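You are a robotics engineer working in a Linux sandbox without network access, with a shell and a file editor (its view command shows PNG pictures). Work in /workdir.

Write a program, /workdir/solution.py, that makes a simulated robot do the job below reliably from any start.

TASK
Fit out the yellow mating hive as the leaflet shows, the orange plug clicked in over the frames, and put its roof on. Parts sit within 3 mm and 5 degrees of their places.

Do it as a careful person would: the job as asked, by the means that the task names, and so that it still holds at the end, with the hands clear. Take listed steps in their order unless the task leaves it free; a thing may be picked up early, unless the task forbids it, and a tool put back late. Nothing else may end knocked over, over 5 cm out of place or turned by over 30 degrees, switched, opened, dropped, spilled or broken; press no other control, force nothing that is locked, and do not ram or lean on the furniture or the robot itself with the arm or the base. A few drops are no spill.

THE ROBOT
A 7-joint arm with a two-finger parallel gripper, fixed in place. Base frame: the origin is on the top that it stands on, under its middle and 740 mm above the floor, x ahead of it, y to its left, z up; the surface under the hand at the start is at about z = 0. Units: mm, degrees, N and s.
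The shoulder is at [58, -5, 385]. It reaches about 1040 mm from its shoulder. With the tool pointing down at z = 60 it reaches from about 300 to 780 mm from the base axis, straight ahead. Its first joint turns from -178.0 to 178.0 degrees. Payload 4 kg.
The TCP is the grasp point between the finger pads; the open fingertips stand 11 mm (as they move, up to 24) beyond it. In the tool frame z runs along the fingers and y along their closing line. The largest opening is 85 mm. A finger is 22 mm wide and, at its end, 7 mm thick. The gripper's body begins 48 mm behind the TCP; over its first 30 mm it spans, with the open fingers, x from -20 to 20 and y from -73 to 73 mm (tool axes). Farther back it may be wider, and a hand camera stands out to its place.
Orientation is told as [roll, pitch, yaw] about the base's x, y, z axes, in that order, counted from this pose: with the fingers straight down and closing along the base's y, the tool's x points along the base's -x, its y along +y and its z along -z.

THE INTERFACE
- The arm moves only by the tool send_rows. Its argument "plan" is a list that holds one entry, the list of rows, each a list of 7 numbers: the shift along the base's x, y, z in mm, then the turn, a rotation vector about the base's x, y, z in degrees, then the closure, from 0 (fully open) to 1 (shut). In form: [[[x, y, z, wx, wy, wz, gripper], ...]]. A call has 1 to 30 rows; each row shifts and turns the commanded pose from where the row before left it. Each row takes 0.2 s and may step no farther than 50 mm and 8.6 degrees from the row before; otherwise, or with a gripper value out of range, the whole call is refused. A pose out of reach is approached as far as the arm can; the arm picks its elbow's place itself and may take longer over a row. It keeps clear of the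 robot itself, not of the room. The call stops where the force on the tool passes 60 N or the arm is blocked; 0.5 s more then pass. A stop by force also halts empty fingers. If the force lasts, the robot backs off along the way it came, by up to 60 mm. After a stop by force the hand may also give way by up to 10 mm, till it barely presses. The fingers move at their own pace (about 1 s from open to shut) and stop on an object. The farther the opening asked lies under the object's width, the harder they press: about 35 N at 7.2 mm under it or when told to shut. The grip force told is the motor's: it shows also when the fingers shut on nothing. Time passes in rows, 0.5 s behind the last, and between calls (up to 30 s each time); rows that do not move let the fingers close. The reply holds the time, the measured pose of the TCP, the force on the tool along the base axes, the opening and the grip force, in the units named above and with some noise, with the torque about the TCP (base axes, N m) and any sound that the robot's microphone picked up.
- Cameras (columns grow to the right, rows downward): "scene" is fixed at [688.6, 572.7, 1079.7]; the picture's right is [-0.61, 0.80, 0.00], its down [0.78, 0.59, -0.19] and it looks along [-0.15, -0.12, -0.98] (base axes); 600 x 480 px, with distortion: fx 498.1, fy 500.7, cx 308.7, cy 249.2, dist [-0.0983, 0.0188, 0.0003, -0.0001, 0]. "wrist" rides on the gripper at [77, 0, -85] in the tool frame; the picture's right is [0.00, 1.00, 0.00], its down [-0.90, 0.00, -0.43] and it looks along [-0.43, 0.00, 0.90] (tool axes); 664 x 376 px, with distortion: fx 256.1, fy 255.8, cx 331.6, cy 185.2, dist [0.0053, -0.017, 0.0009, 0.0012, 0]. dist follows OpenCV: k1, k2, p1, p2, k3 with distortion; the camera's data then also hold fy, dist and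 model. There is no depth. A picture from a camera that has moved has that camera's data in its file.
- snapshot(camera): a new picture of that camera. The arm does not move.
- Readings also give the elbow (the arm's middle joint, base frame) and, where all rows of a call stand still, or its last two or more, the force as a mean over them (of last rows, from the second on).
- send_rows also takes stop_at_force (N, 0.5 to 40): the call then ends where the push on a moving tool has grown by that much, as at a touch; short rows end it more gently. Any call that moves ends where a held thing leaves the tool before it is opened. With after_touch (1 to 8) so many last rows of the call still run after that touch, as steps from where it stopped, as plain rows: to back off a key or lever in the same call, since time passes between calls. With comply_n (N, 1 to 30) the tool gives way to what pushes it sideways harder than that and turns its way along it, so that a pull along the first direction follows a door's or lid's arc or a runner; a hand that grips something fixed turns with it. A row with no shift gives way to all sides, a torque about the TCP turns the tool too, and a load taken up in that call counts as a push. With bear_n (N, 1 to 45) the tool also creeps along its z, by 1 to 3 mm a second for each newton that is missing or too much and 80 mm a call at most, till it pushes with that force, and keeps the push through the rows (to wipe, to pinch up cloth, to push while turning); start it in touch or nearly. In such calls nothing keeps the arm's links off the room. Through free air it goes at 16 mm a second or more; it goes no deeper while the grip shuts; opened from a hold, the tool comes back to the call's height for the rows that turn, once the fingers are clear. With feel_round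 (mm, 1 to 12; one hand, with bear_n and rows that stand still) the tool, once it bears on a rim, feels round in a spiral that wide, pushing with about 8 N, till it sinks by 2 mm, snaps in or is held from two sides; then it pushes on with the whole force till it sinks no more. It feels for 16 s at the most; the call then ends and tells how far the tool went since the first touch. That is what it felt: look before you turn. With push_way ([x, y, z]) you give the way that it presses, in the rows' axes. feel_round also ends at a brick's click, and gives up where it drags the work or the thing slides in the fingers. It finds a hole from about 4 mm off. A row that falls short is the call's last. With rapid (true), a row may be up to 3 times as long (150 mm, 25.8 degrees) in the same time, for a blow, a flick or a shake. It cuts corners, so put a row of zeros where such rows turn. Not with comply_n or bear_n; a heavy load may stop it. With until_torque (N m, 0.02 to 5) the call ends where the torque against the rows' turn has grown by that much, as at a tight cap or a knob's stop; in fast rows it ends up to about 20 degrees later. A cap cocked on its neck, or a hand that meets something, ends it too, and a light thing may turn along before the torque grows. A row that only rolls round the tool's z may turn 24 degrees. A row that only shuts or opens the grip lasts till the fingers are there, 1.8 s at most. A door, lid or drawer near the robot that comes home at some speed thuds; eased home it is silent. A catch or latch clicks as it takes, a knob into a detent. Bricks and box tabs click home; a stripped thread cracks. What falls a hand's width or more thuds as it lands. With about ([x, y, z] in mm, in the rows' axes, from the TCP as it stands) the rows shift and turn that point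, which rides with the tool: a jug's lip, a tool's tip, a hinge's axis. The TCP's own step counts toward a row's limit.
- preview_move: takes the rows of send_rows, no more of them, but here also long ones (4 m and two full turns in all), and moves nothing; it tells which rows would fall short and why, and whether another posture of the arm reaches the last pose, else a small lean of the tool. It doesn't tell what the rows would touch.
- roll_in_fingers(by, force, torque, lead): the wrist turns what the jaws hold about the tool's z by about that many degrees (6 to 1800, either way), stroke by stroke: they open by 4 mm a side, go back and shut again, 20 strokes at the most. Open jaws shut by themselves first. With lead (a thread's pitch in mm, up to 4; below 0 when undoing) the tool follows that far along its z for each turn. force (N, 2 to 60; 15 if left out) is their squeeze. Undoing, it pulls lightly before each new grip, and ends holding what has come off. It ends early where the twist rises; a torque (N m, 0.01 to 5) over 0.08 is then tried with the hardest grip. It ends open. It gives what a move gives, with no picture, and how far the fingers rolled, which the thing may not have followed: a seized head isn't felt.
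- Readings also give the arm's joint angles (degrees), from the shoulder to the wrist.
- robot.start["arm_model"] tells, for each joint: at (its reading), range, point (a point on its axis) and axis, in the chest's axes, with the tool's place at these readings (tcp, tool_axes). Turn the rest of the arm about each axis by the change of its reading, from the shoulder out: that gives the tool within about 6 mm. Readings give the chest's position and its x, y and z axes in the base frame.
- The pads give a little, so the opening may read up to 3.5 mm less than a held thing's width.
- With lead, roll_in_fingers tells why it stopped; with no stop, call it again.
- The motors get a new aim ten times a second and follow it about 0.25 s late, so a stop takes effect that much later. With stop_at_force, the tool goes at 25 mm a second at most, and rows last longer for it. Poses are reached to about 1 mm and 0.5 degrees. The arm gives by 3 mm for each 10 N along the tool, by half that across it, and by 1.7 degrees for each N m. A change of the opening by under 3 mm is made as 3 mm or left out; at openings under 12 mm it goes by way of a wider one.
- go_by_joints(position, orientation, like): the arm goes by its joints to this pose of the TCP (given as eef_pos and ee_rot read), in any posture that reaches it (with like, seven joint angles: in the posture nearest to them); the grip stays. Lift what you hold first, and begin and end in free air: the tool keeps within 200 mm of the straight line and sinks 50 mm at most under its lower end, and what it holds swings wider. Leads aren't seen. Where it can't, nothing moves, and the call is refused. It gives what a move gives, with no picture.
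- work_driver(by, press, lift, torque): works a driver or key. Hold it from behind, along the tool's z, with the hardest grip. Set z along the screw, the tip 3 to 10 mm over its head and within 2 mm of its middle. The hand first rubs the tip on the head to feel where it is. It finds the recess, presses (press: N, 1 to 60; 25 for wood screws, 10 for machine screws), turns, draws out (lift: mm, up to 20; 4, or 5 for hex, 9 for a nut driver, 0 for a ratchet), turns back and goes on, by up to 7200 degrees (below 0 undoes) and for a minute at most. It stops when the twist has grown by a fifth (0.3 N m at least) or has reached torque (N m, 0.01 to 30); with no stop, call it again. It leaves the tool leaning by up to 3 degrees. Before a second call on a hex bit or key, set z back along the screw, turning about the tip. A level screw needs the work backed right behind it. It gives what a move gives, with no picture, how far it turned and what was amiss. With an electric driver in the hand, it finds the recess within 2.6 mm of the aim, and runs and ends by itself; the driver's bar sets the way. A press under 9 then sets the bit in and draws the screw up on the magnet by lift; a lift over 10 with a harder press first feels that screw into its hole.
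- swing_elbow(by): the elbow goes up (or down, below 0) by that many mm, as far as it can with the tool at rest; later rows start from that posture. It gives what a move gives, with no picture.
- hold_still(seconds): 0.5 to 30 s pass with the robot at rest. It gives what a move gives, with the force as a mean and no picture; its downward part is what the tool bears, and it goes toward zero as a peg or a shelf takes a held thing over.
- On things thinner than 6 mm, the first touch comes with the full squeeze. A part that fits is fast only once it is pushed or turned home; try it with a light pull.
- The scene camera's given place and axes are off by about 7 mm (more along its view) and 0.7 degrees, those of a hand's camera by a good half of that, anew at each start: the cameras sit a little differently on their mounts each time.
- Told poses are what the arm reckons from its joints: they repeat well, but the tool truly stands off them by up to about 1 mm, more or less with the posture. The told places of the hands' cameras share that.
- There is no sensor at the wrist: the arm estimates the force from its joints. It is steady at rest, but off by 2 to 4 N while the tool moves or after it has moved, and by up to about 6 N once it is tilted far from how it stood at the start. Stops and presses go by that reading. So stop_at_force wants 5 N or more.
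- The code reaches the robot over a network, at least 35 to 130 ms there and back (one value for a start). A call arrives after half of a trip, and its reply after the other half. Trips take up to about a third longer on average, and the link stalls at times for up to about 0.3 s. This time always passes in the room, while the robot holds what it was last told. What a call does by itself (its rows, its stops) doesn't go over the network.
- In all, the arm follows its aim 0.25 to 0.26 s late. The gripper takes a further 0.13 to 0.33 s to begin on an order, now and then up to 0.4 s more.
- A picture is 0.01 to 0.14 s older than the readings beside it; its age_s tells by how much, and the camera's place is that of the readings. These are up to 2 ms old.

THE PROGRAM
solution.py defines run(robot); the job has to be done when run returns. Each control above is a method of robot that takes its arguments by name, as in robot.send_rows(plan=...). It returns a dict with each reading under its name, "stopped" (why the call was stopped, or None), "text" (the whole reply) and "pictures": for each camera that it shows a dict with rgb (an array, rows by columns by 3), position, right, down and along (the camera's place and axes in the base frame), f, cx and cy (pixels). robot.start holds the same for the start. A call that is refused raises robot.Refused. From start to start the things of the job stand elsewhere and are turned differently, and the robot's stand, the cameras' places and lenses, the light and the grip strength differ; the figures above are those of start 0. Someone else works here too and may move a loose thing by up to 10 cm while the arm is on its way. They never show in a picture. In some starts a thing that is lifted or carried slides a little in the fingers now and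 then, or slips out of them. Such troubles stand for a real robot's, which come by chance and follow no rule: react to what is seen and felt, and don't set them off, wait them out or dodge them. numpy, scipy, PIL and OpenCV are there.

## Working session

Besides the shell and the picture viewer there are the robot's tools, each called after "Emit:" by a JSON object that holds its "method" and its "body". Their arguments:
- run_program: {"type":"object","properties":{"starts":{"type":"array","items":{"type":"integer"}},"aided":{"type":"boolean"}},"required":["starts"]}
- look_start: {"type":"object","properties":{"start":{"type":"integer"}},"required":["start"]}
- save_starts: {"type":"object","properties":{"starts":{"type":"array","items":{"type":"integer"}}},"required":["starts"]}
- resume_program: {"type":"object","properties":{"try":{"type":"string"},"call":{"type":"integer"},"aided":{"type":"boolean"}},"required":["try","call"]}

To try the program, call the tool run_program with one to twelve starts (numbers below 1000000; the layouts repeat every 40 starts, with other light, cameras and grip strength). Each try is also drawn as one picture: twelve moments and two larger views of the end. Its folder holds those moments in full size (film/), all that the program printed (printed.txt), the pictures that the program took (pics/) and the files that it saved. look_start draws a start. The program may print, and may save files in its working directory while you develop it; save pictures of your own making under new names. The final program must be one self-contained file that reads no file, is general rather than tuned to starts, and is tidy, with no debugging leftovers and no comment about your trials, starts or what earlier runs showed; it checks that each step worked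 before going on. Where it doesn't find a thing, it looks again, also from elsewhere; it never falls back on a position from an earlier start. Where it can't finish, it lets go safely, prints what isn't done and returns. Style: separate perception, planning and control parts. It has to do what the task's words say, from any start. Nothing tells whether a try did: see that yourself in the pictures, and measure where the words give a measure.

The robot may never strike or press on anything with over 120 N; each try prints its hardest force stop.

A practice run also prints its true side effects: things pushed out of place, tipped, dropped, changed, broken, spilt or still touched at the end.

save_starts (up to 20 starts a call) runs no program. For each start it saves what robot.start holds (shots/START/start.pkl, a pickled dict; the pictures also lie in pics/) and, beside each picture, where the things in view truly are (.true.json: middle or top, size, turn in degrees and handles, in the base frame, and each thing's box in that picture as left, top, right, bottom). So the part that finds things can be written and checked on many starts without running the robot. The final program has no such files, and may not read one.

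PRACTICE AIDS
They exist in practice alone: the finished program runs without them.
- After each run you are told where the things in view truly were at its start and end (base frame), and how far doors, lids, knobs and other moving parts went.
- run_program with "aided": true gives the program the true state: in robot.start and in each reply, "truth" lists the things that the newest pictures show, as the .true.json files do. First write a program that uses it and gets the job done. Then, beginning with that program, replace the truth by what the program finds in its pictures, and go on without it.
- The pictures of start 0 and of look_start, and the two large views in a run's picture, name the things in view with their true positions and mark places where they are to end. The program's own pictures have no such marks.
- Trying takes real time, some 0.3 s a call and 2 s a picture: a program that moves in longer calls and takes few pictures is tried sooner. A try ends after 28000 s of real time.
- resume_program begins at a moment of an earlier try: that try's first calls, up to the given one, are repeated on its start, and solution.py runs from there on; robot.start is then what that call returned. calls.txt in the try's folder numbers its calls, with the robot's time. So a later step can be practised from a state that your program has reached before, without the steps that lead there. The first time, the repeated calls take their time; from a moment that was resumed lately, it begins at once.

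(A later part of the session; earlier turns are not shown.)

```bash
cd /workdir/dev; wc -l p*.py; cat p1_geometry.py p2_models.py
```

```text
   113 p1_geometry.py
   265 p2_models.py
   298 p3_vision.py
   253 p4_kit.py
   459 p5_planning.py
   126 p6_control.py
   439 p7_job.py
  1953 total
import collections
import functools
import itertools
import re
import warnings

import cv2
import numpy as np
from scipy.spatial.transform import Rotation

# =============================================================================
# Geometry: poses are 4 x 4 matrices, lengths are mm, angles are degrees
# =============================================================================

UP = np.array([0.0, 0.0, 1.0])


def shift(x=0.0, y=0.0, z=0.0):
    pose = np.eye(4)
    pose[:3, 3] = x, y, z
    return pose


def turn(x=0.0, y=0.0, z=0.0):
    """The turn by a rotation vector."""
    pose = np.eye(4)
    pose[:3, :3] = Rotation.from_rotvec([x, y, z], degrees=True).as_matrix()
    return pose


def inverse(pose):
    result = np.eye(4)
    result[:3, :3] = pose[:3, :3].T
    result[:3, 3] = -pose[:3, :3].T @ pose[:3, 3]
    return result


def carry(pose, points):
    return np.asarray(points, float) @ pose[:3, :3].T + pose[:3, 3]


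def rotvec(matrix):
    return Rotation.from_matrix(matrix[..., :3, :3]).as_rotvec(degrees=True)


def unit(vectors):
    return vectors / np.maximum(np.linalg.norm(vectors, axis=-1, keepdims=True), 1e-9)


def heading(vector):
    return np.degrees(np.arctan2(vector[1], vector[0]))


def apart(a, b):
    """Distance and angle between two poses."""
    return np.linalg.norm(a[:3, 3] - b[:3, 3]), np.linalg.norm(rotvec(inverse(a) @ b))


def within(a, b, distance, angle):
    return bool(np.less(apart(a, b), (distance, angle)).all())


def raised(pose, height, way=UP):
    return shift(*height * way) @ pose


def turned_about(pose, point, **rotation):
    """The pose turned about a point, in the outer axes."""
    return shift(*point) @ turn(**rotation) @ shift(*-np.asarray(point)) @ pose


def nudged(pose, step):
    """The pose shifted by step[:3] and turned by step[3:] about its own origin, in the outer axes."""
    result = turn(*step[3:]) @ pose
    result[:3, 3] = pose[:3, 3] + step[:3]
    return result


def difference(pose, origin):
    """The step that nudges origin to pose."""
    return np.r_[pose[:3, 3] - origin[:3, 3], rotvec(pose[:3, :3] @ origin[:3, :3].T)]


def between(a, b, count):
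    """Evenly spaced poses after a, up to b."""
    step = difference(b, a)
    return [nudged(a, step * (i + 1) / count) for i in range(count)]


def line(a, b, stride=40.0):
    """Poses on the straight way from a to b, no farther apart than a row may go."""
    distance, angle = apart(a, b)
    return between(a, b, int(max(distance / stride, angle / (stride / 5.5))) + 1)


def through(poses, stride=40.0):
    return [pose for a, b in zip(poses, poses[1:]) for pose in line(a, b, stride)]


TOOL_DOWN = turn(y=180)


def pose_of_reading(reading):
    pose = shift(*reading["eef_pos"])
    pose[:3, :3] = Rotation.from_euler("xyz", reading["ee_rot"], degrees=True).as_matrix()
    return pose @ TOOL_DOWN


def angles_of_pose(pose):
    with warnings.catch_warnings():
        warnings.simplefilter("ignore")
        return Rotation.from_matrix((pose @ TOOL_DOWN)[:3, :3]).as_euler("xyz", degrees=True)


# =============================================================================
# Models: the parts of the kit and the robot's hand, as boxes and round rods
# =============================================================================

MATERIALS = ["yellow", "pine", "liner", "brown", "comb", "white", "red", "blue", "orange", "wax",
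             "ply", "tin", "green", "hole", "paper", "robot"]
YELLOW, PINE, LINER, BROWN, COMB, WHITE, RED, BLUE, ORANGE, WAX, PLY, TIN, GREEN, HOLE, PAPER, ROBOT = range(16)
BACKGROUND = -1
CORNERS = np.array(list(itertools.product((0, 1), repeat=3)))
BOX_EDGES = [(a, b) for a in range(8) for b in range(a) if np.abs(CORNERS[a] - CORNERS[b]).sum() == 1]


class Shape:
    """Boxes are (x0, x1, y0, y1, z0, z1, material); rods, along z, are (x, y, radius, z0, z1, material)."""

    def __init__(self, boxes=(), rods=()):
        self.boxes, self.rods = list(boxes), list(rods)
        bounds = self.boxes + [(x - r, x + r, y - r, y + r, z0, z1, m) for x, y, r, z0, z1, m in self.rods]
        bounds = np.array(bounds, float)
        self.low = np.minimum(bounds[:, 0:6:2], bounds[:, 1:6:2])
        self.high = np.maximum(bounds[:, 0:6:2], bounds[:, 1:6:2])
        self.material = bounds[:, 6].astype(int)
        self.centre = (self.low.min(0) + self.high.max(0)) / 2
        self.half = self.high.max(0) - self.centre
        self.radius = np.linalg.norm(self.half)
        count = len(self.boxes)
        corners = np.where(CORNERS, self.high[:count, None], self.low[:count, None])
        self.edges = corners[:, BOX_EDGES].reshape(-1, 2, 3)
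        self.skins = {}

    def cast(self, origin, rays):
        """Distance, material and face number of what each unit ray meets first."""
        count, rows = len(self.boxes), np.arange(len(rays))
        slope = 1 / np.where(np.abs(rays) < 1e-9, 1e-9, rays)
        low, high = self.low - origin, self.high - origin
        enter = np.full((len(rays), len(low)), -np.inf)
        leave, side = -enter, np.zeros(enter.shape, int)
        for axis in range(3):
            a, b = low[:, axis] * slope[:, axis, None], high[:, axis] * slope[:, axis, None]
            near, leave = np.minimum(a, b), np.minimum(leave, np.maximum(a, b))
            side[near > enter] = axis
            enter = np.maximum(enter, near)
        for i, (x, y, radius, *_) in enumerate(self.rods, count):
            offset = origin[:2] - (x, y)
            a, b = np.sum(rays[:, :2] ** 2, 1) + 1e-12, rays[:, :2] @ offset
            square = b * b - a * (offset @ offset - radius ** 2)
            root = np.sqrt(np.maximum(square, 0))
            side[(-b - root) / a > enter[:, i] - 1e-6, i] = 0
            enter[:, i] = np.where(square > 0, np.maximum(enter[:, i], (-b - root) / a), np.inf)
            leave[:, i] = np.minimum(leave[:, i], (-b + root) / a)
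        enter[(enter > leave) | (enter < 0)] = np.inf
        first = enter.argmin(1)
        axis = side[rows, first]
        level = np.where(rays[rows, axis] > 0, self.low[first, axis], self.high[first, axis])
        return enter[rows, first], self.material[first], np.round(level * 4).astype(int) * 3 + axis

    def distance(self, points):
        """Distance of each point from the shape, below 0 inside it."""
        gap = np.maximum(self.low - points[:, None], points[:, None] - self.high)
        for i, (x, y, radius, *_) in enumerate(self.rods, len(self.boxes)):
            gap[:, i, 0], gap[:, i, 1] = np.hypot(points[:, 0] - x, points[:, 1] - y) - radius, -radius
        return (np.linalg.norm(np.maximum(gap, 0), axis=2) + np.minimum(gap.max(2), 0)).min(1)

    def skin(self, spacing):
        """Points spread over the surface."""
        if spacing not in self.skins:
            points = []
            for low, high in zip(self.low[:len(self.boxes)], self.high):
                axes = [np.linspace(a, b, int(np.ceil((b - a) / spacing)) + 1) for a, b in zip(low, high)]
                points.append(np.stack(np.meshgrid(*axes), -1).reshape(-1, 3))
            for x, y, radius, z0, z1, _ in self.rods:
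                angle = np.linspace(0, 2 * np.pi, max(12, int(6.3 * radius / spacing)), endpoint=False)
                for z in np.linspace(z0, z1, int(np.ceil((z1 - z0) / spacing)) + 1):
                    points.append(np.c_[x + radius * np.cos(angle), y + radius * np.sin(angle), 0 * angle + z])
            points = np.unique(np.vstack(points).round(2), axis=0)
            self.skins[spacing] = points[self.distance(points) > -0.1]
        return self.skins[spacing]

    def boxes_at(self, pose):
        """The boxes at a pose whose axes lie nearly along the outer ones."""
        square = shift(*pose[:3, 3])
        square[:3, :3] = np.round(pose[:3, :3])
        corners = np.stack([carry(square, self.low), carry(square, self.high)], -1).reshape(-1, 6)
        return [(*corner, box[6]) for corner, box in zip(corners, self.boxes)]


def clearance(points, bodies, enough, table=True):
    """The least distance from the points to the bodies and the table, counted up to `enough`."""
    least = min(points[:, 2].min(), enough) if table else enough
    low, high = points.min(0), points.max(0)
    for shape, pose in bodies:
        centre = carry(pose, shape.centre)
        if np.linalg.norm(centre - np.clip(centre, low, high)) < shape.radius + least:
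            local = carry(inverse(pose), points)
            local = local[np.all(np.abs(local - shape.centre) < shape.half + max(least, 0), axis=1)]
            if len(local):
                least = min(least, shape.distance(local).min())
    return least


def both_sides(axis, *box):
    """A box and its mirror image across the plane normal to an axis."""
    twin = list(box)
    twin[2 * axis:2 * axis + 2] = -box[2 * axis + 1], -box[2 * axis]
    return [box, tuple(twin)]


# The hive stands on z = 0. Its frames hang at the -x end and its entrance is in the -y wall.
FLOOR, NOTCH, LEDGE, RIM, GUIDE_TOP = 12.0, 96.3, 106.8, 114.0, 52.0
FRAME_X, EXCLUDER_X, FEEDER_X, GATE_X, HOLE_X = (-85.5, -51.7, -17.9, 15.9), 41.8, 78.0, -51.8, -68.5


def hive_shape():
    boxes = [(-121, 121, -74, 74, 0, FLOOR, LINER), (GATE_X - 40, GATE_X + 40, -104, -74, 0, FLOOR, LINER)]
    boxes += both_sides(1, -121, 121, 69, 74, FLOOR, RIM, YELLOW)
    boxes += both_sides(0, 116.4, 121, -69, 69, FLOOR, RIM, YELLOW)
    boxes += both_sides(0, 105, 116.4, -69, 69, FLOOR, LEDGE, LINER)
    boxes += both_sides(1, -105, 105, 58, 69, FLOOR, NOTCH, LINER)
    cuts = [-105] + [x + s * 8 for x in FRAME_X for s in (-1, 1)] + [EXCLUDER_X - 5, EXCLUDER_X + 5, 105]
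    for x0, x1 in zip(cuts[::2], cuts[1::2]):
        boxes += both_sides(1, x0, x1, 58, 69, NOTCH, LEDGE, LINER)
    boxes += both_sides(1, 47, 51, 50, 58, FLOOR, NOTCH, LINER)
    for s in (-1, 1):
        boxes += [(GATE_X + s * 26.5, GATE_X + s * 34.5, -78.5, -74, FLOOR, GUIDE_TOP, LINER),
                  (GATE_X + s * 20, GATE_X + s * 34.5, -82.5, -78.5, FLOOR, GUIDE_TOP, LINER)]
    return Shape(boxes)


HIVE = hive_shape()

# Frames and the excluder have their origin in the middle of the top bar's upper face.
FRAME = Shape([(-7, 7, -67, 67, -10, 0, PINE), (-5, 5, -54, 54, -86, -80, PINE), (-2, 2, -48, 48, -80, -10, COMB)]
              + both_sides(1, -5, 5, 48, 54, -80, -10, PINE))
EXCLUDER = Shape([(-4, 4, -67, 67, -10, 0, WHITE), (-2, 2, -57, 57, -94.5, -88, WHITE)]
                 + both_sides(1, -2, 2, 50, 57, -88, -10, WHITE) + [(-1, 1, -50, 50, -88, -10, ROBOT)])

# The rack's origin is between its second and third slot.
RACK_FRAMES = [shift(x, 0, 94) for x in (-60, -20, 20, 60)]
RACK_EXCLUDER = shift(98, 0, 102.5)
RACK = Shape([(-80, 152, -50, 50, 0, 8, BROWN)]
             + [(x + s * gap, x + s * (gap + 4.5), -30, 30, 8, 30, BROWN) for s in (-1, 1)
                for x, gap in ((-60, 6), (-20, 6), (20, 6), (60, 6), (98, 3), (133, 2.5))])

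# The gate's origin is at the foot of its back; its lug points to -y.
GATE = Shape([(-25, 25, -3, 0, 7, 80, RED), (-13, 13, -19, -3, 62, 80, RED)]
             + both_sides(0, 15.5, 25, -3, 0, 0, 7, RED) + both_sides(0, 3.5, 8.5, -3, 0, 0, 7, RED))
FEEDER = Shape([(-22, 22, -53, 53, 0, 3, BLUE), (-22, 22, -6, 6, 76, 90, BLUE)]
               + both_sides(0, 22, 25, -56, 56, 0, 90, BLUE) + both_sides(1, -22, 22, 53, 56, 0, 90, BLUE))

# The plug's origin is under its head.
PLUG = Shape(rods=[(0, 0, 13.8, 0.1, 15.8, ORANGE), (0, 0, 9.3, -5.8, 0.1, ORANGE),
                   (0, 0, 5.3, -16, -5.8, WAX), (0, 0, 3.9, -19, -16, WAX)])
REST = Shape(rods=[(0, 0, 23, 0, 24, BROWN), (0, 0, 10.5, 23, 24.05, HOLE)])
BOARD = Shape([(-114, 114, -67, 67, 0, 6, PLY), (-6, 6, -37.7, 37.7, 6, 24, BROWN)],
              [(HOLE_X, 0, 10.3, 5, 6.05, HOLE)])
ROOF = Shape([(-130.1, 130.1, -83.1, 83.1, 38.5, 40, TIN), (-44.8, 44.8, -8.9, 8.9, 40, 62, BROWN)]
             + both_sides(0, 124, 130, -83, 83, 0, 38.5, GREEN) + both_sides(1, -124, 124, 77, 83, 0, 38.5, GREEN))

# The leaflet leans back from its foot.
LEAFLET = Shape([(-210, 210, 0, 3, 10, 307, PAPER), (-200, 200, 1, 3, 0, 10, ROBOT)])
LEAFLET_LEAN = turn(x=-31.3)

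# The robot's own foot, plate, column and pole, in the base frame, and the wall behind the bench.
STAND = Shape([(-93, 123, -143, 215, 62, 103, ROBOT)], [(0, 0, 115, 0, 62, ROBOT), (60, 0, 50, 103, 430, ROBOT)])
POLE = Shape(rods=[(-60, 165, 30, 103, 1200, ROBOT)])
WALL = Shape([(100, 1500, -300, -110, 0, 1500, ROBOT)])


def fingertip(width):
    """How far the fingertips stand beyond the TCP at this opening."""
    return np.sqrt(57.5 ** 2 - (width / 2 - 5.7) ** 2) - 33.0


@functools.lru_cache(None)
def finger_shape(width):
    y, z = width / 2, fingertip(width)
    boxes = []
    for box in ((-11, 11, y, y + 7.8, z - 10, z), (-11, 11, y, y + 9.5, z - 20, z - 10),
                (-11, 11, y, y + 12, z - 30, z - 20), (-12, 12, y, y + 16, z - 38, z - 30),
                (-14, 14, y, y + 31, z - 58, z - 38), (-19.5, 19.5, y - 2, y + 14, z - 58, z - 39)):
        boxes += both_sides(1, *box, ROBOT)
    return Shape(boxes)


@functools.lru_cache(None)
def knuckle_shape(width):
    span, z = max(width / 2 + 31, 48), fingertip(width) - 58
    return Shape([(-20, 20, -span, span, -62, z, ROBOT), (-20, 20, -max(span, 64), max(span, 64), -100, -62, ROBOT)])


@functools.lru_cache(None)
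def palm_shape(width):
    fittings = [(36, 70, -6, 6, -128, -94, ROBOT), (64, 101, -15, 15, -121, -80, ROBOT),
                (-64, -36, -18, 18, -128, -82, ROBOT), (38, 80, -47, 47, -172, -138, ROBOT)]
    return Shape(knuckle_shape(width).boxes + fittings, [(0, 0, 39, -140, -78, ROBOT), (0, 0, 47, -200, -140, ROBOT)])


# A place to pinch across a thing's "x", "y" or "z". The hand may slide sideways, tilt about the closing line,
# and come twisted about the thing's z, so that the closing fingers turn the thing.
Handle = collections.namedtuple("Handle", "point closing width slides tilts twists",
                                defaults=[(0,), range(-70, 71, 5), (0,)])


class Thing:
    """A rigid body whose pose is known in the base frame, or relative to the thing that carries it.

    `marks` are the materials by which it is spotted, `rests` the ways in which it can lie on the table,
    `period` is the turn about its z that leaves it the same, and `handles` tell where it can be pinched.
    """

    def __init__(self, name, shape, marks=(), rests=(np.eye(4),), period=360, handles=()):
        self.name, self.shape, self.marks, self.period, self.handles = name, shape, marks, period, tuple(handles)
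        self.rests = [shift(z=-carry(rest, shape.skin(6))[:, 2].min()) @ rest for rest in rests]
        self.twins = [np.eye(4)] + [turn(z=180)] * (period == 180)
        self.carrier, self.local = None, None
        self.sure = False  # whether a close picture has shown it where it is
        self.last = None  # where it was before it was lost

    @property
    def known(self):
        return self.local is not None and (self.carrier is None or self.carrier.known)

    @property
    def pose(self):
        return self.local if self.carrier is None else self.carrier.pose @ self.local

    @pose.setter
    def pose(self, pose):
        self.local, self.last = pose if self.carrier is None else inverse(self.carrier.pose) @ pose, None

    @property
    def centre(self):
        return carry(self.pose, self.shape.centre)

    def ride(self, carrier):
        pose = self.pose
        self.carrier = carrier
        self.pose = pose

    def rides(self, other):
        return self.carrier is not None and (self.carrier is other or self.carrier.rides(other))

    def lose(self):
        self.last, self.carrier, self.local, self.sure = self.pose, None, None, False

    def offset(self, a, b):
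        """Distance of the middle and angle between two poses of the thing, up to its symmetry."""
        distance = np.linalg.norm(carry(a, self.shape.centre) - carry(b, self.shape.centre))
        if self.period == 0:
            return distance, np.degrees(np.arccos(min(a[:3, 2] @ b[:3, 2], 1)))
        return distance, min(apart(a @ twin, b)[1] for twin in self.twins)

    def levelled(self, pose):
        """The nearest pose in which the thing rests on the table, or None if this one is far from any."""
        middle = carry(pose, self.shape.centre)
        for rest, twin in itertools.product(self.rests, self.twins):
            up, height = (rest @ twin)[2, :3], carry(rest, self.shape.centre)[2]
            if self.period == 0:
                up = np.r_[unit(pose[2, :2]) * np.hypot(*up[:2]), up[2]]
            tilt = np.degrees(np.cross(pose[:3, :3] @ up, UP))
            if up @ pose[2, :3] > 0.998 and abs(middle[2] - height) < 3:
                return nudged(pose @ shift(*self.shape.centre), np.r_[0, 0, height - middle[2], tilt]) @ shift(
                    *-self.shape.centre)
        return None
```

```bash
cd /workdir/dev; cat p3_vision.py
```

```text
# =============================================================================
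# Perception: pictures, outlines of the models in them, search and fitting
# =============================================================================

WRIST_MOUNT = shift(76.9, 0.0, -84.1) @ turn(-19.99, -19.95, 88.38)
SWELL = 0.6  # px by which blur and bevels may move a whole silhouette in or out

# Per material: hue and its spread (degrees), least and most saturation, least and most brightness.
# Brightness counts from the table's for coloured materials, and from that of the surroundings for grey ones.
COLOURS = {
    YELLOW: (46, 8, 0.34, 1.0, 0.4, 9), PINE: (36, 9, 0.18, 0.48, 0.6, 9), LINER: (29, 8, 0.26, 0.62, 0.15, 1.6),
    BROWN: (23, 7, 0.22, 0.62, 0.2, 1.6), COMB: (35, 8, 0.44, 1.0, 0.2, 9), WHITE: (0, 999, 0.0, 0.16, 1.1, 9),
    RED: (0, 12, 0.27, 1.0, 0.3, 9), BLUE: (215, 14, 0.33, 1.0, 0.1, 9), ORANGE: (25, 8, 0.5, 1.0, 0.7, 9),
    WAX: (41, 9, 0.33, 0.8, 0.7, 9), PLY: (39, 10, 0.15, 0.44, 0.98, 9), TIN: (0, 999, 0.0, 0.2, 1.04, 9),
    GREEN: (150, 35, 0.1, 1.0, 0.0, 0.8), HOLE: (0, 999, 0.0, 1.0, 0.0, 0.85), PAPER: (0, 999, 0.0, 0.15, 1.1, 9),
}


def ramp(value, width):
    return np.clip(0.5 + value / width, 0, 1)


def lookup(image, uv, interpolation=cv2.INTER_LINEAR):
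    """Image values at an array of pixel positions with at least two leading axes."""
    flat = uv.reshape(len(uv), -1, 2).astype(np.float32)
    values = cv2.remap(image, flat, None, interpolation, borderMode=cv2.BORDER_REPLICATE)
    return values.reshape(uv.shape[:-1] + image.shape[2:])


class Camera:
    """What is known of the error in a camera's told pose, and of the colour that it gives the grey table."""

    def __init__(self, sigma):
        self.error, self.sigma, self.greys = np.zeros(6), np.array(sigma, float), []
        self.correction, self.calibrated = np.eye(4), False

    def correct(self):
        self.correction = shift(*self.error[:3]) @ turn(*self.error[3:])


class View:
    """One picture. `robot` lists the robot's bodies as (shape, pose); `tool` is given for the wrist camera."""

    def __init__(self, picture, camera, robot, tool=None):
        self.camera, self.robot, self.tool = camera, robot, tool
        self.told = shift(*picture["position"])
        self.told[:3, :3] = Rotation.from_matrix(np.c_[picture["right"], picture["down"], picture["along"]]).as_matrix()
        if tool is not None:
            self.told = tool @ WRIST_MOUNT
        self.focal = np.array([picture["f"], picture.get("fy", picture["f"])])
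        self.middle = np.array([picture["cx"], picture["cy"]])
        self.dist = np.array(picture.get("dist", np.zeros(5)), float)
        rgb = np.asarray(picture["rgb"], np.float32) / 255
        self.size = np.array(rgb.shape[1::-1])
        self.light = rgb ** 2
        smooth = cv2.GaussianBlur(rgb, (0, 0), 0.7)
        _, saturation, value = cv2.split(cv2.cvtColor(smooth, cv2.COLOR_RGB2HSV))
        grey = (saturation < 0.22) & (value > 0.2)
        if grey.sum() > 500:
            camera.greys.append(np.median(smooth[grey], axis=0))
        balance = np.median(camera.greys, axis=0) if camera.greys else np.full(3, 0.45)
        self.level = float(balance.max())
        gain = (balance.mean() / balance * [0.97, 1.0, 1.02]) ** 0.7
        self.hsv = cv2.split(cv2.cvtColor((smooth * gain).astype(np.float32), cv2.COLOR_RGB2HSV))
        self.maps = {}

    @property
    def pose(self):
        return self.told @ self.camera.correction

    def distort(self, xy):
        k1, k2, p1, p2, k3 = self.dist
        x, y = xy[..., 0], xy[..., 1]
        r = np.minimum(x * x + y * y, 3.0)
        scale = 1 + r * (k1 + r * (k2 + r * k3))
        return np.stack([x * scale + 2 * p1 * x * y + p2 * (r + 2 * x * x),
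                         y * scale + 2 * p2 * x * y + p1 * (r + 2 * y * y)], -1)

    def project(self, points):
        local = carry(inverse(self.pose), points)
        return self.distort(local[..., :2] / np.maximum(local[..., 2:], 1.0)) * self.focal + self.middle

    def rays(self, uv):
        seen = (uv - self.middle) / self.focal
        xy = seen.copy()
        for _ in range(8):
            xy += seen - self.distort(xy)
        return unit(np.concatenate([xy, np.ones_like(xy[..., :1])], -1)) @ self.pose[:3, :3].T

    def on_level(self, uv, z):
        """Where the rays of these pixels meet a horizontal plane."""
        origin, rays = self.pose[:3, 3], self.rays(np.asarray(uv, float))
        return origin + rays * (z - origin[2]) / np.minimum(rays[..., 2:], -1e-3)

    def shows(self, uv, border=4):
        return np.all((uv > border) & (uv < self.size - 1 - border), -1)

    def scale(self, point):
        """Pixels per mm at a point."""
        return self.focal[0] / max(carry(inverse(self.pose), point)[2], 40.0)

    def likeness(self, material):
        """How well each pixel's colour suits a material, from 0 to 1."""
        if material not in self.maps:
            hue, spread, pale, vivid, dark, bright = COLOURS[material]
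            h, s, v = self.hsv
            v = v / (cv2.blur(cv2.blur(v, (71, 71)), (71, 71)) + 1e-3 if material in (WHITE, TIN, PAPER) else self.level)
            likeness = (ramp(spread - np.abs((h - hue + 180) % 360 - 180), 8) * ramp(s - pale + 0.1 * (pale == 0), 0.1)
                        * ramp(vivid - s + 0.1 * (vivid == 1), 0.1) * ramp(v - dark, 0.2) * ramp(bright - v, 0.3))
            self.maps[material] = likeness.astype(np.float32)
        return self.maps[material]

    def suits(self, materials, uv):
        """The likeness of each row of pixel positions to that row's material."""
        result = np.zeros(uv.shape[:-1], np.float32)
        for material in set(materials.tolist()) & set(COLOURS):
            rows = materials == material
            result[rows] = lookup(self.likeness(material), uv[rows])
        return result

    def cast(self, bodies, rays):
        """Distance, material, face and body number of what each ray meets first."""
        origin, count = self.pose[:3, 3], len(rays)
        depth, material = np.full(count, np.inf), np.full(count, BACKGROUND)
        face, body = np.zeros(count, int), np.full(count, -1)
        for number, (shape, pose) in enumerate(bodies):
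            towards = carry(pose, shape.centre) - origin
            near = np.flatnonzero(towards @ towards - (rays @ towards) ** 2 < shape.radius ** 2)
            if len(near):
                hit = shape.cast(carry(inverse(pose), origin), rays[near] @ pose[:3, :3])
                first = hit[0] < depth[near]
                rows = near[first]
                depth[rows], material[rows], face[rows], body[rows] = hit[0][first], hit[1][first], hit[2][first], number
        return depth, material, face, body


class Outline:
    """Points on the visible edges of a shape, with the materials expected on the two sides of each."""

    def __init__(self, view, shape, pose, others, spacing=5.0, gap=1.3):
        eye = view.pose[:3, 3]
        points, along = self.edge_points(shape, carry(inverse(pose), eye), spacing / view.scale(carry(pose, shape.centre)))
        world = carry(pose, points)
        uv = view.project(world)
        tangent = view.project(world + 0.2 * along @ pose[:3, :3].T) - uv
        keep = view.shows(uv) & (np.linalg.norm(tangent, axis=1) > 0.02)
        depth = np.linalg.norm(world - eye, axis=1)
        keep[keep] = view.cast([(shape, pose)], unit(world[keep] - eye))[0] > depth[keep] - 0.3
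        points, uv, depth, normal = points[keep], uv[keep], depth[keep], unit(tangent[keep])[:, ::-1] * (1, -1)
        offsets = np.array([-gap, gap, -2.4 * gap, 2.4 * gap])
        rays = view.rays(uv[:, None] + offsets[:, None] * normal[:, None]).reshape(-1, 3)
        far, material, face, body = (a.reshape(-1, 4) for a in view.cast([(shape, pose)] + others, rays))
        mine = body == 0
        edge = (material[:, 0] != material[:, 1]) | (face[:, 0] != face[:, 1]) | (body[:, 0] != body[:, 1])
        edge &= mine[:, :2].any(1) & ~(mine & (material == ROBOT))[:, :2].any(1)
        hidden = ((body > 0) & (far < depth[:, None] - 0.5)).any(1)
        keep = edge & ~hidden
        self.hidden = (edge & hidden).sum()
        flip = ~mine[keep, 0]
        self.points, self.uv, self.scale = points[keep], uv[keep], view.focal[0] / depth[keep]
        self.normal = np.where(flip[:, None], -normal[keep], normal[keep])
        self.inner = np.where(flip, material[keep, 1], material[keep, 0])
        self.outer = np.where(flip, material[keep, 0], material[keep, 1])
        self.clean = ((face[:, :2] == face[:, 2:]) & (material[:, :2] == material[:, 2:])).all(1)[keep]
        self.border, self.silhouette = self.inner != self.outer, ~mine[keep, :2].all(1)

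    @staticmethod
    def edge_points(shape, eye, step):
        lines, points, along = [shape.edges], [], []
        for x, y, radius, z0, z1, material in shape.rods:
            angle = np.linspace(0, 2 * np.pi, max(12, int(8 * radius / step)), endpoint=False)
            for z in (z1,) if material == HOLE else (z0, z1):
                points.append(np.c_[x + radius * np.cos(angle), y + radius * np.sin(angle), 0 * angle + z])
                along.append(np.c_[-np.sin(angle), np.cos(angle), 0 * angle])
            away = np.hypot(eye[0] - x, eye[1] - y)
            if away > radius and material != HOLE:
                for a in np.arctan2(eye[1] - y, eye[0] - x) + np.array([-1, 1]) * np.arccos(radius / away):
                    lines.append([[(x + radius * np.cos(a), y + radius * np.sin(a), z) for z in (z0, z1)]])
        lines = np.concatenate(lines)
        span = lines[:, 1] - lines[:, 0]
        counts = np.round(np.linalg.norm(span, axis=1) / step + 0.1).astype(int)
        line = np.repeat(np.arange(len(lines)), counts)
        part = (np.arange(len(line)) - np.repeat(np.cumsum(counts) - counts, counts) + 0.5) / counts[line]
        return np.vstack(points + [lines[line, 0] + part[:, None] * span[line]]), np.vstack(along + [unit(span[line])])

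    def match(self, view, reach):
        """The offset along each normal to the best picture edge within reach (px), and that edge's merit."""
        steps = np.arange(-reach - 2.5, reach + 2.6, 0.5)
        uv = self.uv[:, None] + steps[:, None] * self.normal[:, None]
        across = self.normal[:, None, ::-1] * (1, -1)
        profile = sum(lookup(view.light, uv + k * across, cv2.INTER_CUBIC) for k in (-1.2, 0, 1.2)) / 3
        slope = np.linalg.norm(profile[:, 5:-3] - profile[:, 3:-5], axis=2)
        before = np.linalg.norm(profile[:, 4:-4] - profile[:, 2:-6], axis=2)
        after = np.linalg.norm(profile[:, 6:-2] - profile[:, 4:-4], axis=2)
        strength = np.minimum(slope / (profile[:, 4:-4].mean(2) + 0.15 * view.level ** 2) / 0.3, 1.5)
        own, other = view.suits(self.inner, uv), view.suits(self.outer, uv)
        colour = np.where(self.border[:, None], own[:, :-8] * (1 - 0.6 * own[:, 8:]) + 0.3 * other[:, 8:],
                          0.7 * np.minimum(own[:, :-8], own[:, 8:]))
        merit = (slope >= before) * (slope > after) * strength * (0.15 + colour)
        best = (merit * np.exp(-(steps[4:-4] / (reach + 0.5)) ** 2)).argmax(1)
        a, b, c, merit = (values[np.arange(len(best)), best] for values in (before, slope, after, merit))
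        return steps[4:-4][best] + np.clip(0.25 * (a - c) / (a - 2 * b + c - 1e-9), -0.3, 0.3), merit


def agreement(view, shape, pose, others):
    """The share of a shape's border that the picture bears out, and how many points of that border show."""
    outline = Outline(view, shape, pose, others, spacing=2.5)
    count = int(outline.border.sum())
    if count < 6:
        return 0.0, 0
    tolerance = np.maximum(0.55 * outline.scale, 1.1 if view.tool is None or view.camera.calibrated else 2.2)
    offset, merit = outline.match(view, round(min(tolerance.max() + 0.9, 3)))
    if outline.silhouette.sum() > 40:
        offset -= outline.silhouette * np.clip(np.median(offset[outline.silhouette]), -SWELL, SWELL)
    good = ramp(merit - 0.25, 0.25) * ramp(tolerance - np.abs(offset), 0.8)
    return good[outline.border].sum() / (count + 6), count


def search(view, shape, poses, others, span, gap=3.0, axes=((1, 0, 0), (0, 1, 0))):
    """Slide each pose by up to `span` along two axes; the best (score, pose) of each, best first."""
    results, axes = [], np.array(axes, float)
    for pose in poses:
        scale = view.scale(carry(pose, shape.centre))
        spacing = np.clip(shape.radius * scale / 14, 2.5, 12)
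        outline = Outline(view, shape, pose, others, spacing, gap)
        rows = np.flatnonzero(outline.border)
        if len(rows) < 8:
            continue
        count = int(min(span * scale / (0.7 * gap), 20)) + 1
        grid = np.stack(np.meshgrid(*[np.linspace(-span, span, 2 * count + 1)] * 2), -1).reshape(-1, 2)
        world = carry(pose, outline.points[rows])
        motion = np.stack([view.project(world + axis) - outline.uv[rows] for axis in axes], 1)
        uv = outline.uv[rows, None] + grid @ motion
        inside, outside = (uv + side * gap * outline.normal[rows, None] for side in (-1, 1))
        inner, outer = outline.inner[rows], outline.outer[rows]
        score = view.suits(inner, inside) - 0.7 * view.suits(inner, outside)
        known = np.isin(outer, list(COLOURS))[:, None]
        score = np.where(known, (score + view.suits(outer, outside) - 0.7 * view.suits(outer, inside)) / 2, score)
        score = (score * view.shows(uv, 0)).sum(0) / (len(rows) + 0.3 * outline.hidden + 4)
        results.append((score.max(), shift(*(grid[score.argmax()] @ axes)) @ pose))
    return sorted(results, key=lambda result: -result[0])


class Unknown:
    """A pose to be fitted: it may leave `start` by steps of size `sigma` along and about the axes of `pivot`."""

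    def __init__(self, shape, start, pivot, sigma, others):
        self.shape, self.start, self.pivot, self.others = shape, start, pivot, others
        self.sigma, self.error = np.array(sigma, float), np.zeros(6)

    @property
    def pose(self):
        return self.pivot @ shift(*self.error[:3]) @ turn(*self.error[3:]) @ inverse(self.pivot) @ self.start


def fit(views, unknowns, reaches=(4, 3, 2, 1.5, 1.5), calibrate=False):
    """Move the unknown poses, and with `calibrate` the cameras too, until model edges lie on picture edges."""
    blocks = [(unknown.error, unknown.sigma) for unknown in unknowns]
    cameras = list({view.camera: 0 for view in views if calibrate})
    blocks += [(camera.error, camera.sigma) for camera in cameras]
    column = {id(error): 6 * i for i, (error, _) in enumerate(blocks)}
    pairs = list(itertools.product(views, unknowns))
    prior = np.concatenate([sigma for _, sigma in blocks] + [np.full(len(pairs), SWELL)]) ** -2.0
    for reach in reaches:
        jacobians, offsets, weights = [], [], []
        for number, (view, unknown) in enumerate(pairs):
            outline = Outline(view, unknown.shape, unknown.pose, unknown.others + view.robot,
                              np.clip(unknown.shape.radius * view.scale(unknown.pose[:3, 3]) / 20, 2.5, 6))
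            if len(outline.uv) < 6:
                continue
            offset, merit = outline.match(view, reach)
            world = carry(unknown.pose, outline.points)
            pull = np.stack([np.sum((view.project(world + 0.1 * axis) - outline.uv) * outline.normal, 1) / 0.1
                             for axis in np.eye(3)], 1)
            jacobian = np.zeros((len(world), len(prior)))
            jacobian[:, 6 * len(blocks) + number] = outline.silhouette
            pivot = unknown.pivot @ shift(*unknown.error[:3])
            for error, frame, sign in ((unknown.error, pivot, 1), (view.camera.error, view.pose, -1)):
                if id(error) in column:
                    moment = np.radians(np.cross(world - frame[:3, 3], pull))
                    start = column[id(error)]
                    jacobian[:, start:start + 6] = sign * np.hstack([pull @ frame[:3, :3], moment @ frame[:3, :3]])
            jacobians.append(jacobian)
            offsets.append(offset)
            weights.append(np.minimum(merit / 0.4, 1) ** 2 * np.where(outline.clean, 1.0, 0.3))
        if not jacobians:
            return
        jacobian, offset, weight = np.vstack(jacobians), np.concatenate(offsets), np.concatenate(weights)
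        state, step = np.concatenate([error for error, _ in blocks] + [np.zeros(len(pairs))]), np.zeros(len(prior))
        for tolerance in reach * np.array([0.8, 0.5, 0.35, 0.3]):
            weighted = jacobian.T * (2 * weight / (1 + ((offset - jacobian @ step) / tolerance) ** 2) ** 2)
            step = np.linalg.solve(weighted @ jacobian + np.diag(prior), weighted @ offset - prior * state)
        for i, (error, _) in enumerate(blocks):
            error += step[6 * i:6 * i + 6]
        for camera in cameras:
            camera.correct()
```

```bash
cd /workdir/dev; cat p4_kit.py
```

```text
# How far a pose may be off, along and about the axes.
FLAT = (12, 12, 0.05, 0.02, 0.02, 8)
ON_TABLE = (12, 12, 0.6, 0.2, 0.2, 8)  # as the arm's own errors make it seem
IN_SLOT = (2, 3, 2, 2, 2, 2)
IN_HAND = (0.5, 0.7, 1.5, 0.4, 3, 0.4)
SLIPPED = (4, 0.7, 6, 0.5, 6, 0.5)
ADRIFT = (8, 8, 8, 8, 8, 8)
WORKSPACE = 1150

# A fitted pose, the share of its border that the pictures bear out, and how many points of that border show.
Fit = collections.namedtuple("Fit", "share count pose")
NO_FIT = Fit(0.0, 0, None)


def table_doubt(view):
    return ON_TABLE if view.tool is not None and view.camera.calibrated else FLAT


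def best_of(fits):
    return max(fits, key=lambda found: found.share * found.count ** 0.25, default=NO_FIT)


def settle_on_table(view, shape, pose, others):
    unknown = Unknown(shape, pose, shift(*carry(pose, shape.centre)), table_doubt(view), others)
    fit([view], [unknown], (5, 4, 3, 2, 1.5))
    share, count = agreement(view, shape, unknown.pose, others)
    framed = view.shows(view.project(carry(unknown.pose, shape.skin(20)))).mean()
    return Fit(share * min(1.0, 0.5 + framed), count, unknown.pose)


def spots(view, marks, radius, height, others, near):
    """Places on the table over which the picture shows a patch of these materials, the likeliest first."""
    centre, span = (np.zeros(2), WORKSPACE) if near is None else near
    cell = np.clip(radius / 12, 3, 8)
    steps = np.arange(-span - radius, span + radius, cell)
    x, y = np.meshgrid(centre[0] + steps, centre[1] + steps)
    points = np.stack([x, y, 0 * x + height], -1)
    uv, rays = view.project(points), points - view.pose[:3, 3]
    cover = np.max([lookup(view.likeness(mark), uv) for mark in marks], 0)
    cover *= view.shows(uv, 0) & (unit(rays) @ view.pose[:3, 2] > 0.45)
    marked = cover > 0.1
    cover[marked] *= np.isinf(view.cast(others, unit(rays[marked]))[0])
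    core, wide = (cv2.GaussianBlur(cover, (0, 0), size * radius / cell) for size in (0.45, 1.0))
    patch = core - 0.9 * wide
    peak = (patch == cv2.dilate(patch, np.ones((7, 7)))) & (patch > 0.03) & (np.hypot(x - centre[0], y - centre[1]) < span)
    return points[peak][np.argsort(-patch[peak])]


def bar_handles(width):
    """A hanging part is taken across its top bar, or by a lug when it lies flat."""
    return [Handle((0, 0, -5), "x", width, (0, -25, 25))] + [
        Handle((0, y, -5), "z", 10, (0, -6, 6), range(0, 360, 10)) for y in (-61, 61)]


class Kit:
    """Where the things are, as far as the pictures have shown."""

    def __init__(self):
        self.bench = None
        self.hand = Thing("hand", finger_shape(85))
        self.leaflet = Thing("leaflet", LEAFLET, [PAPER], [LEAFLET_LEAN])
        self.hive = Thing("hive", HIVE, [YELLOW, LINER], handles=[
            Handle((0, y, RIM - 2.5), "y", 5, (-90, -45, 0, 45, 90), (0,)) for y in (-71.5, 71.5)] + [
            Handle((x, 0, RIM - 2.5), "x", 4.6, (-40, 0, 40), (0,)) for x in (-118.7, 118.7)])
        self.rack = Thing("rack", RACK, [PINE, COMB, BROWN])
        self.rest = Thing("plug rest", REST, [BROWN], period=0)
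        self.gate = Thing("gate", GATE, [RED], [turn(x=75.56), turn(x=-90)], handles=[
            Handle((0, -1.5, 76), "x", 50, tilts=range(-60, 61, 5)),
            Handle((0, -1.5, 55), "x", 50, tilts=range(-110, 111, 10)),
            Handle((0, -1.5, 15), "x", 50, tilts=range(40, 321, 10)),
            Handle((0, -12, 72), "x", 26, tilts=range(-90, 91, 10)),
            Handle((0, -1.5, 40), "z", 80, tilts=range(0, 360, 20))])
        self.feeder = Thing("feeder", FEEDER, [BLUE], [turn(), turn(y=90), turn(x=90)], 180, [
            Handle((0, 0, 83), "y", 12), Handle((0, 0, 70), "x", 50, (-35, 35), range(-110, 111, 10))])
        self.excluder = Thing("excluder", EXCLUDER, [WHITE], [turn(y=88.64), turn(x=83.25)], 180, bar_handles(8))
        self.frames = [Thing(f"frame {number}", FRAME, [PINE, COMB], [turn(y=88.5), turn(x=80.3), turn()], 180,
                             bar_handles(14)) for number in (1, 2, 3, 4)]
        twists = (0, -12, 12, -24, 24)
        self.board = Thing("crown board", BOARD, [PLY], handles=[
            Handle((0, 0, 17), "x", 12, (0, -22, 22), twists=twists), Handle((0, 0, 17), "y", 76)])
        self.plug = Thing("plug", PLUG, [ORANGE], [turn(y=90), turn(y=62.6), turn(y=180)], 0, [
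            Handle((0, 0, 9), "y", 27.5, tilts=range(-180, 180, 5))])
        self.roof = Thing("roof", ROOF, [BROWN], period=180, handles=[
            Handle((0, 0, 53), "y", 18, (0, -18, 18, -34, 34), twists=twists)])
        self.slotted = self.frames + [self.excluder]
        for thing, place in zip(self.slotted, RACK_FRAMES + [RACK_EXCLUDER]):
            thing.carrier, thing.local = self.rack, place
        self.things = [self.hive, self.feeder, self.board, self.rack, self.roof, self.leaflet, self.gate, self.plug,
                       self.rest, self.excluder] + self.frames

    def bodies(self, *without):
        """Shape and pose of all known things but these and what they carry."""
        return [(thing.shape, thing.pose) for thing in self.things
                if thing.known and not any(thing is other or thing.rides(other) for other in without)]

    def obstacles(self, *without):
        """The bodies, the robot's stand, and the wall, which runs behind the robot and the leaflet."""
        fixed = [(STAND, np.eye(4)), (POLE, np.eye(4))]
        if self.leaflet.known:
            top = carry(self.leaflet.pose, (0, 0, 307))
            mirrored = np.cross(top, self.hive.centre)[2] < 0
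            fixed.append((WALL, turn(z=heading(top)) @ (shift(z=1500) @ turn(x=180) if mirrored else turn())))
        return self.bodies(*without) + fixed

    def loose(self):
        return [thing for thing in self.things if thing.carrier is None]

    def mark_bench(self):
        """Note the stretch of the bench that the things stand on: it is sure to bear a part."""
        feet = np.vstack([carry(pose, shape.skin(20)) for shape, pose in self.bodies()] + [[(60, 0, 0)]])
        self.bench = cv2.convexHull(feet[feet[:, 2] < 12, :2].astype(np.float32))

    def on_bench(self, site, margin):
        return cv2.pointPolygonTest(self.bench, (float(site[0]), float(site[1])), True) > margin

    def laden(self, thing):
        """The shape of a thing together with what it carries."""
        load = [box for other in self.things if other.carrier is thing for box in other.shape.boxes_at(other.local)]
        return Shape(thing.shape.boxes + load, thing.shape.rods) if load else thing.shape

    def plausible(self, thing, pose):
        """Whether a thing can rest in this pose: borne under its middle, and not deep inside anything."""
        points = carry(pose, thing.shape.skin(5))
        gaps = np.min([points[:, 2]] + [shape.distance(carry(inverse(other), points))
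                                        for shape, other in self.obstacles(thing)], 0)
        contacts = points[gaps < 3.5, :2].astype(np.float32)
        middle = carry(pose, thing.shape.centre)[:2].tolist()
        return gaps.min() > -3 and len(contacts) > 0 and cv2.pointPolygonTest(cv2.convexHull(contacts), middle, True) > -9

    # ---- fitting near a given pose

    def unknown(self, thing, sigma, pose):
        pivot = shift(*carry(pose, thing.shape.centre))
        if thing.carrier is self.hand:
            pivot = self.hand.pose @ shift(z=15) @ turn(y=heading(self.hand.pose[2, [2, 0]]))
        elif thing.carrier is not None:
            pivot[:3, :3] = thing.carrier.pose[:3, :3]
        others = [(other.shape, other.pose) for other in self.things if other.known and other is not thing]
        return Unknown(thing.shape, pose, pivot, sigma, others)

    def refit(self, views, thing, sigma, pose):
        fits = []
        for reaches in ((4, 3, 2, 1.5) if views[0].tool is None else (6, 4, 3, 2, 1.5), (2, 1.5, 1.5)):
            unknown = self.unknown(thing, sigma, pose)
            fit(views, [unknown], reaches)
            shares, counts = np.array([agreement(view, thing.shape, unknown.pose, unknown.others + view.robot)
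                                       for view in views]).T
            fits.append(Fit(shares @ counts / max(counts.sum(), 1), counts.sum(), unknown.pose))
            if fits[0].share > 0.7:
                break
        return max(fits, key=lambda found: found.share)

    def calibrate(self, views):
        """Fit the cameras' errors together with the pose of the hive, which these pictures show."""
        unknown = self.unknown(self.hive, FLAT, self.hive.pose)
        fit(views, [unknown], (8, 6, 4, 3, 2, 1.5), calibrate=True)
        self.hive.pose = unknown.pose
        for view in views:
            view.camera.calibrated = True

    def track(self, view, thing):
        """Bring a thing's pose up to date. True if seen, False if it has gone, None if the picture does not tell."""
        level, close = thing.levelled(thing.pose) if thing.carrier is None else None, view.tool is not None
        if level is not None:
            found = self.refit([view], thing, table_doubt(view), level)
        else:
            found = self.refit([view], thing, IN_SLOT, thing.pose) if close else NO_FIT
        if found.count < 25:
            return None
        if found.share < 0.6:
            other = self.shake(view, thing, thing.pose) if level is None else \
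                self.find(view, thing, (thing.centre[:2], 150), level)
            if other.share > max(found.share + 0.1, 0.55) and other.count > 0.6 * found.count:
                found = other
            elif found.share < 0.45:
                return None if found.share > 0.3 else False
        if close or not np.less(thing.offset(found.pose, thing.pose), (7, 15)).all():
            thing.pose, thing.sure = found.pose, close
        return True

    def gauge(self, view, part):
        """Measure how a part sits in the fingers; whether it shows there."""
        found = self.refit([view], part, IN_HAND, part.pose)
        if found.share < 0.6:
            tool = self.hand.pose
            turned = [tool @ turned_about(part.local, (0, 0, 15), y=angle) for angle in range(-60, 61, 4)]
            guesses = search(view, part.shape, turned, self.bodies(part) + view.robot, 24, 3.0, tool[:3, [0, 2]].T)
            other = best_of(self.refit([view], part, SLIPPED, guess) for _, guess in guesses[:5])
            found = other if other.share > found.share + 0.1 else found
        if found.share >= 0.35:
            part.pose = found.pose
        return found.share >= 0.35

    # ---- searching

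    def shake(self, view, thing, pose):
        """The best fit of a thing that may lean or have slid from a pose."""
        leaning = [pose @ turned_about(np.eye(4), thing.shape.centre, y=angle) for angle in range(-20, 21, 5)]
        guesses = search(view, thing.shape, leaning, self.bodies(thing) + view.robot, 20, 2.0)
        fits = [self.refit([view], thing, IN_SLOT, guess) for _, guess in guesses]
        return best_of(found for found in fits if self.plausible(thing, found.pose))

    def find(self, view, thing, near=None, like=None):
        """The best fit of a thing on the table, `near` (place, radius) or anywhere, turned `like` a pose or anyhow."""
        shape, others = self.laden(thing), self.bodies(thing) + view.robot
        marked = np.isin(shape.material, thing.marks)
        low, high = shape.low[marked].min(0), shape.high[marked].max(0)
        middle, radius = (low + high) / 2, np.linalg.norm(np.sort(high - low)[1:]) / 2
        step = np.clip(800 / shape.radius, 4, 20)
        turns = [turn(z=yaw) @ like for yaw in step * np.arange(-(50 // step), 50 // step + 1)] if like is not None else [
            turn(z=yaw) @ rest for rest in thing.rests
            for yaw in np.arange(0, max(thing.period, 1) if abs(rest[2, 2]) > 0.99 else 360, step)]
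        turns, fits = [shift(*-carry(pose, middle)[:2]) @ pose for pose in turns], []
        for spot in spots(view, thing.marks, radius, carry(turns[0], middle)[2], others, near)[:8]:
            gap, tried = np.clip(0.06 * shape.radius * view.scale(spot), 1.3, 2.5), []
            for _, pose in search(view, shape, shift(*spot[:2]) @ np.array(turns), others, 0.5 * radius + 5, gap):
                if len(tried) < 4 and all(thing.offset(pose, other)[1] > 25 for other in tried):
                    tried.append(pose)
                    fits.append(settle_on_table(view, shape, pose, others))
                    for _, pose in search(view, shape, [fits[-1].pose] * (0.3 < fits[-1].share < 0.8), others, 18, 1.3):
                        fits.append(settle_on_table(view, shape, pose, others))
            if best_of(fits).share > 0.65:
                break
        return best_of(fits)

    def spot(self, view, thing, near=None):
        """Search the table for a thing, by default all round the hive; whether it was found."""
        if near is None and self.hive.known and thing is not self.hive:
            near = self.hive.centre[:2], 520 if thing is self.leaflet else 700
        found = self.find(view, thing, near)
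        if found.share > 0.5:
            thing.pose, thing.sure = found.pose, False
        return found.share > 0.5

    def update(self, view):
        """Look for all things on the table in a picture of the whole bench."""
        for thing in self.loose():
            if self.track(view, thing) is False if thing.known else thing.last is None:
                thing.sure = False
                self.spot(view, thing)

    def recover(self, views, thing, hints):
        """Search close pictures for a part that has fallen, also where the hints say; whether it was found."""
        near = carry(thing.last, thing.shape.centre)[:2], 200
        guesses = [self.find(view, thing, near) for view in views]
        guesses += [self.shake(view, thing, hint) for view in views for hint in hints]
        fits = [self.refit(views, thing, IN_SLOT, guess.pose) for guess in guesses if guess.share > 0.4]
        found = best_of(found for found in fits if self.plausible(thing, found.pose))
        if found.share > 0.55:
            thing.pose, thing.sure = found.pose, True
        return found.share > 0.55
```

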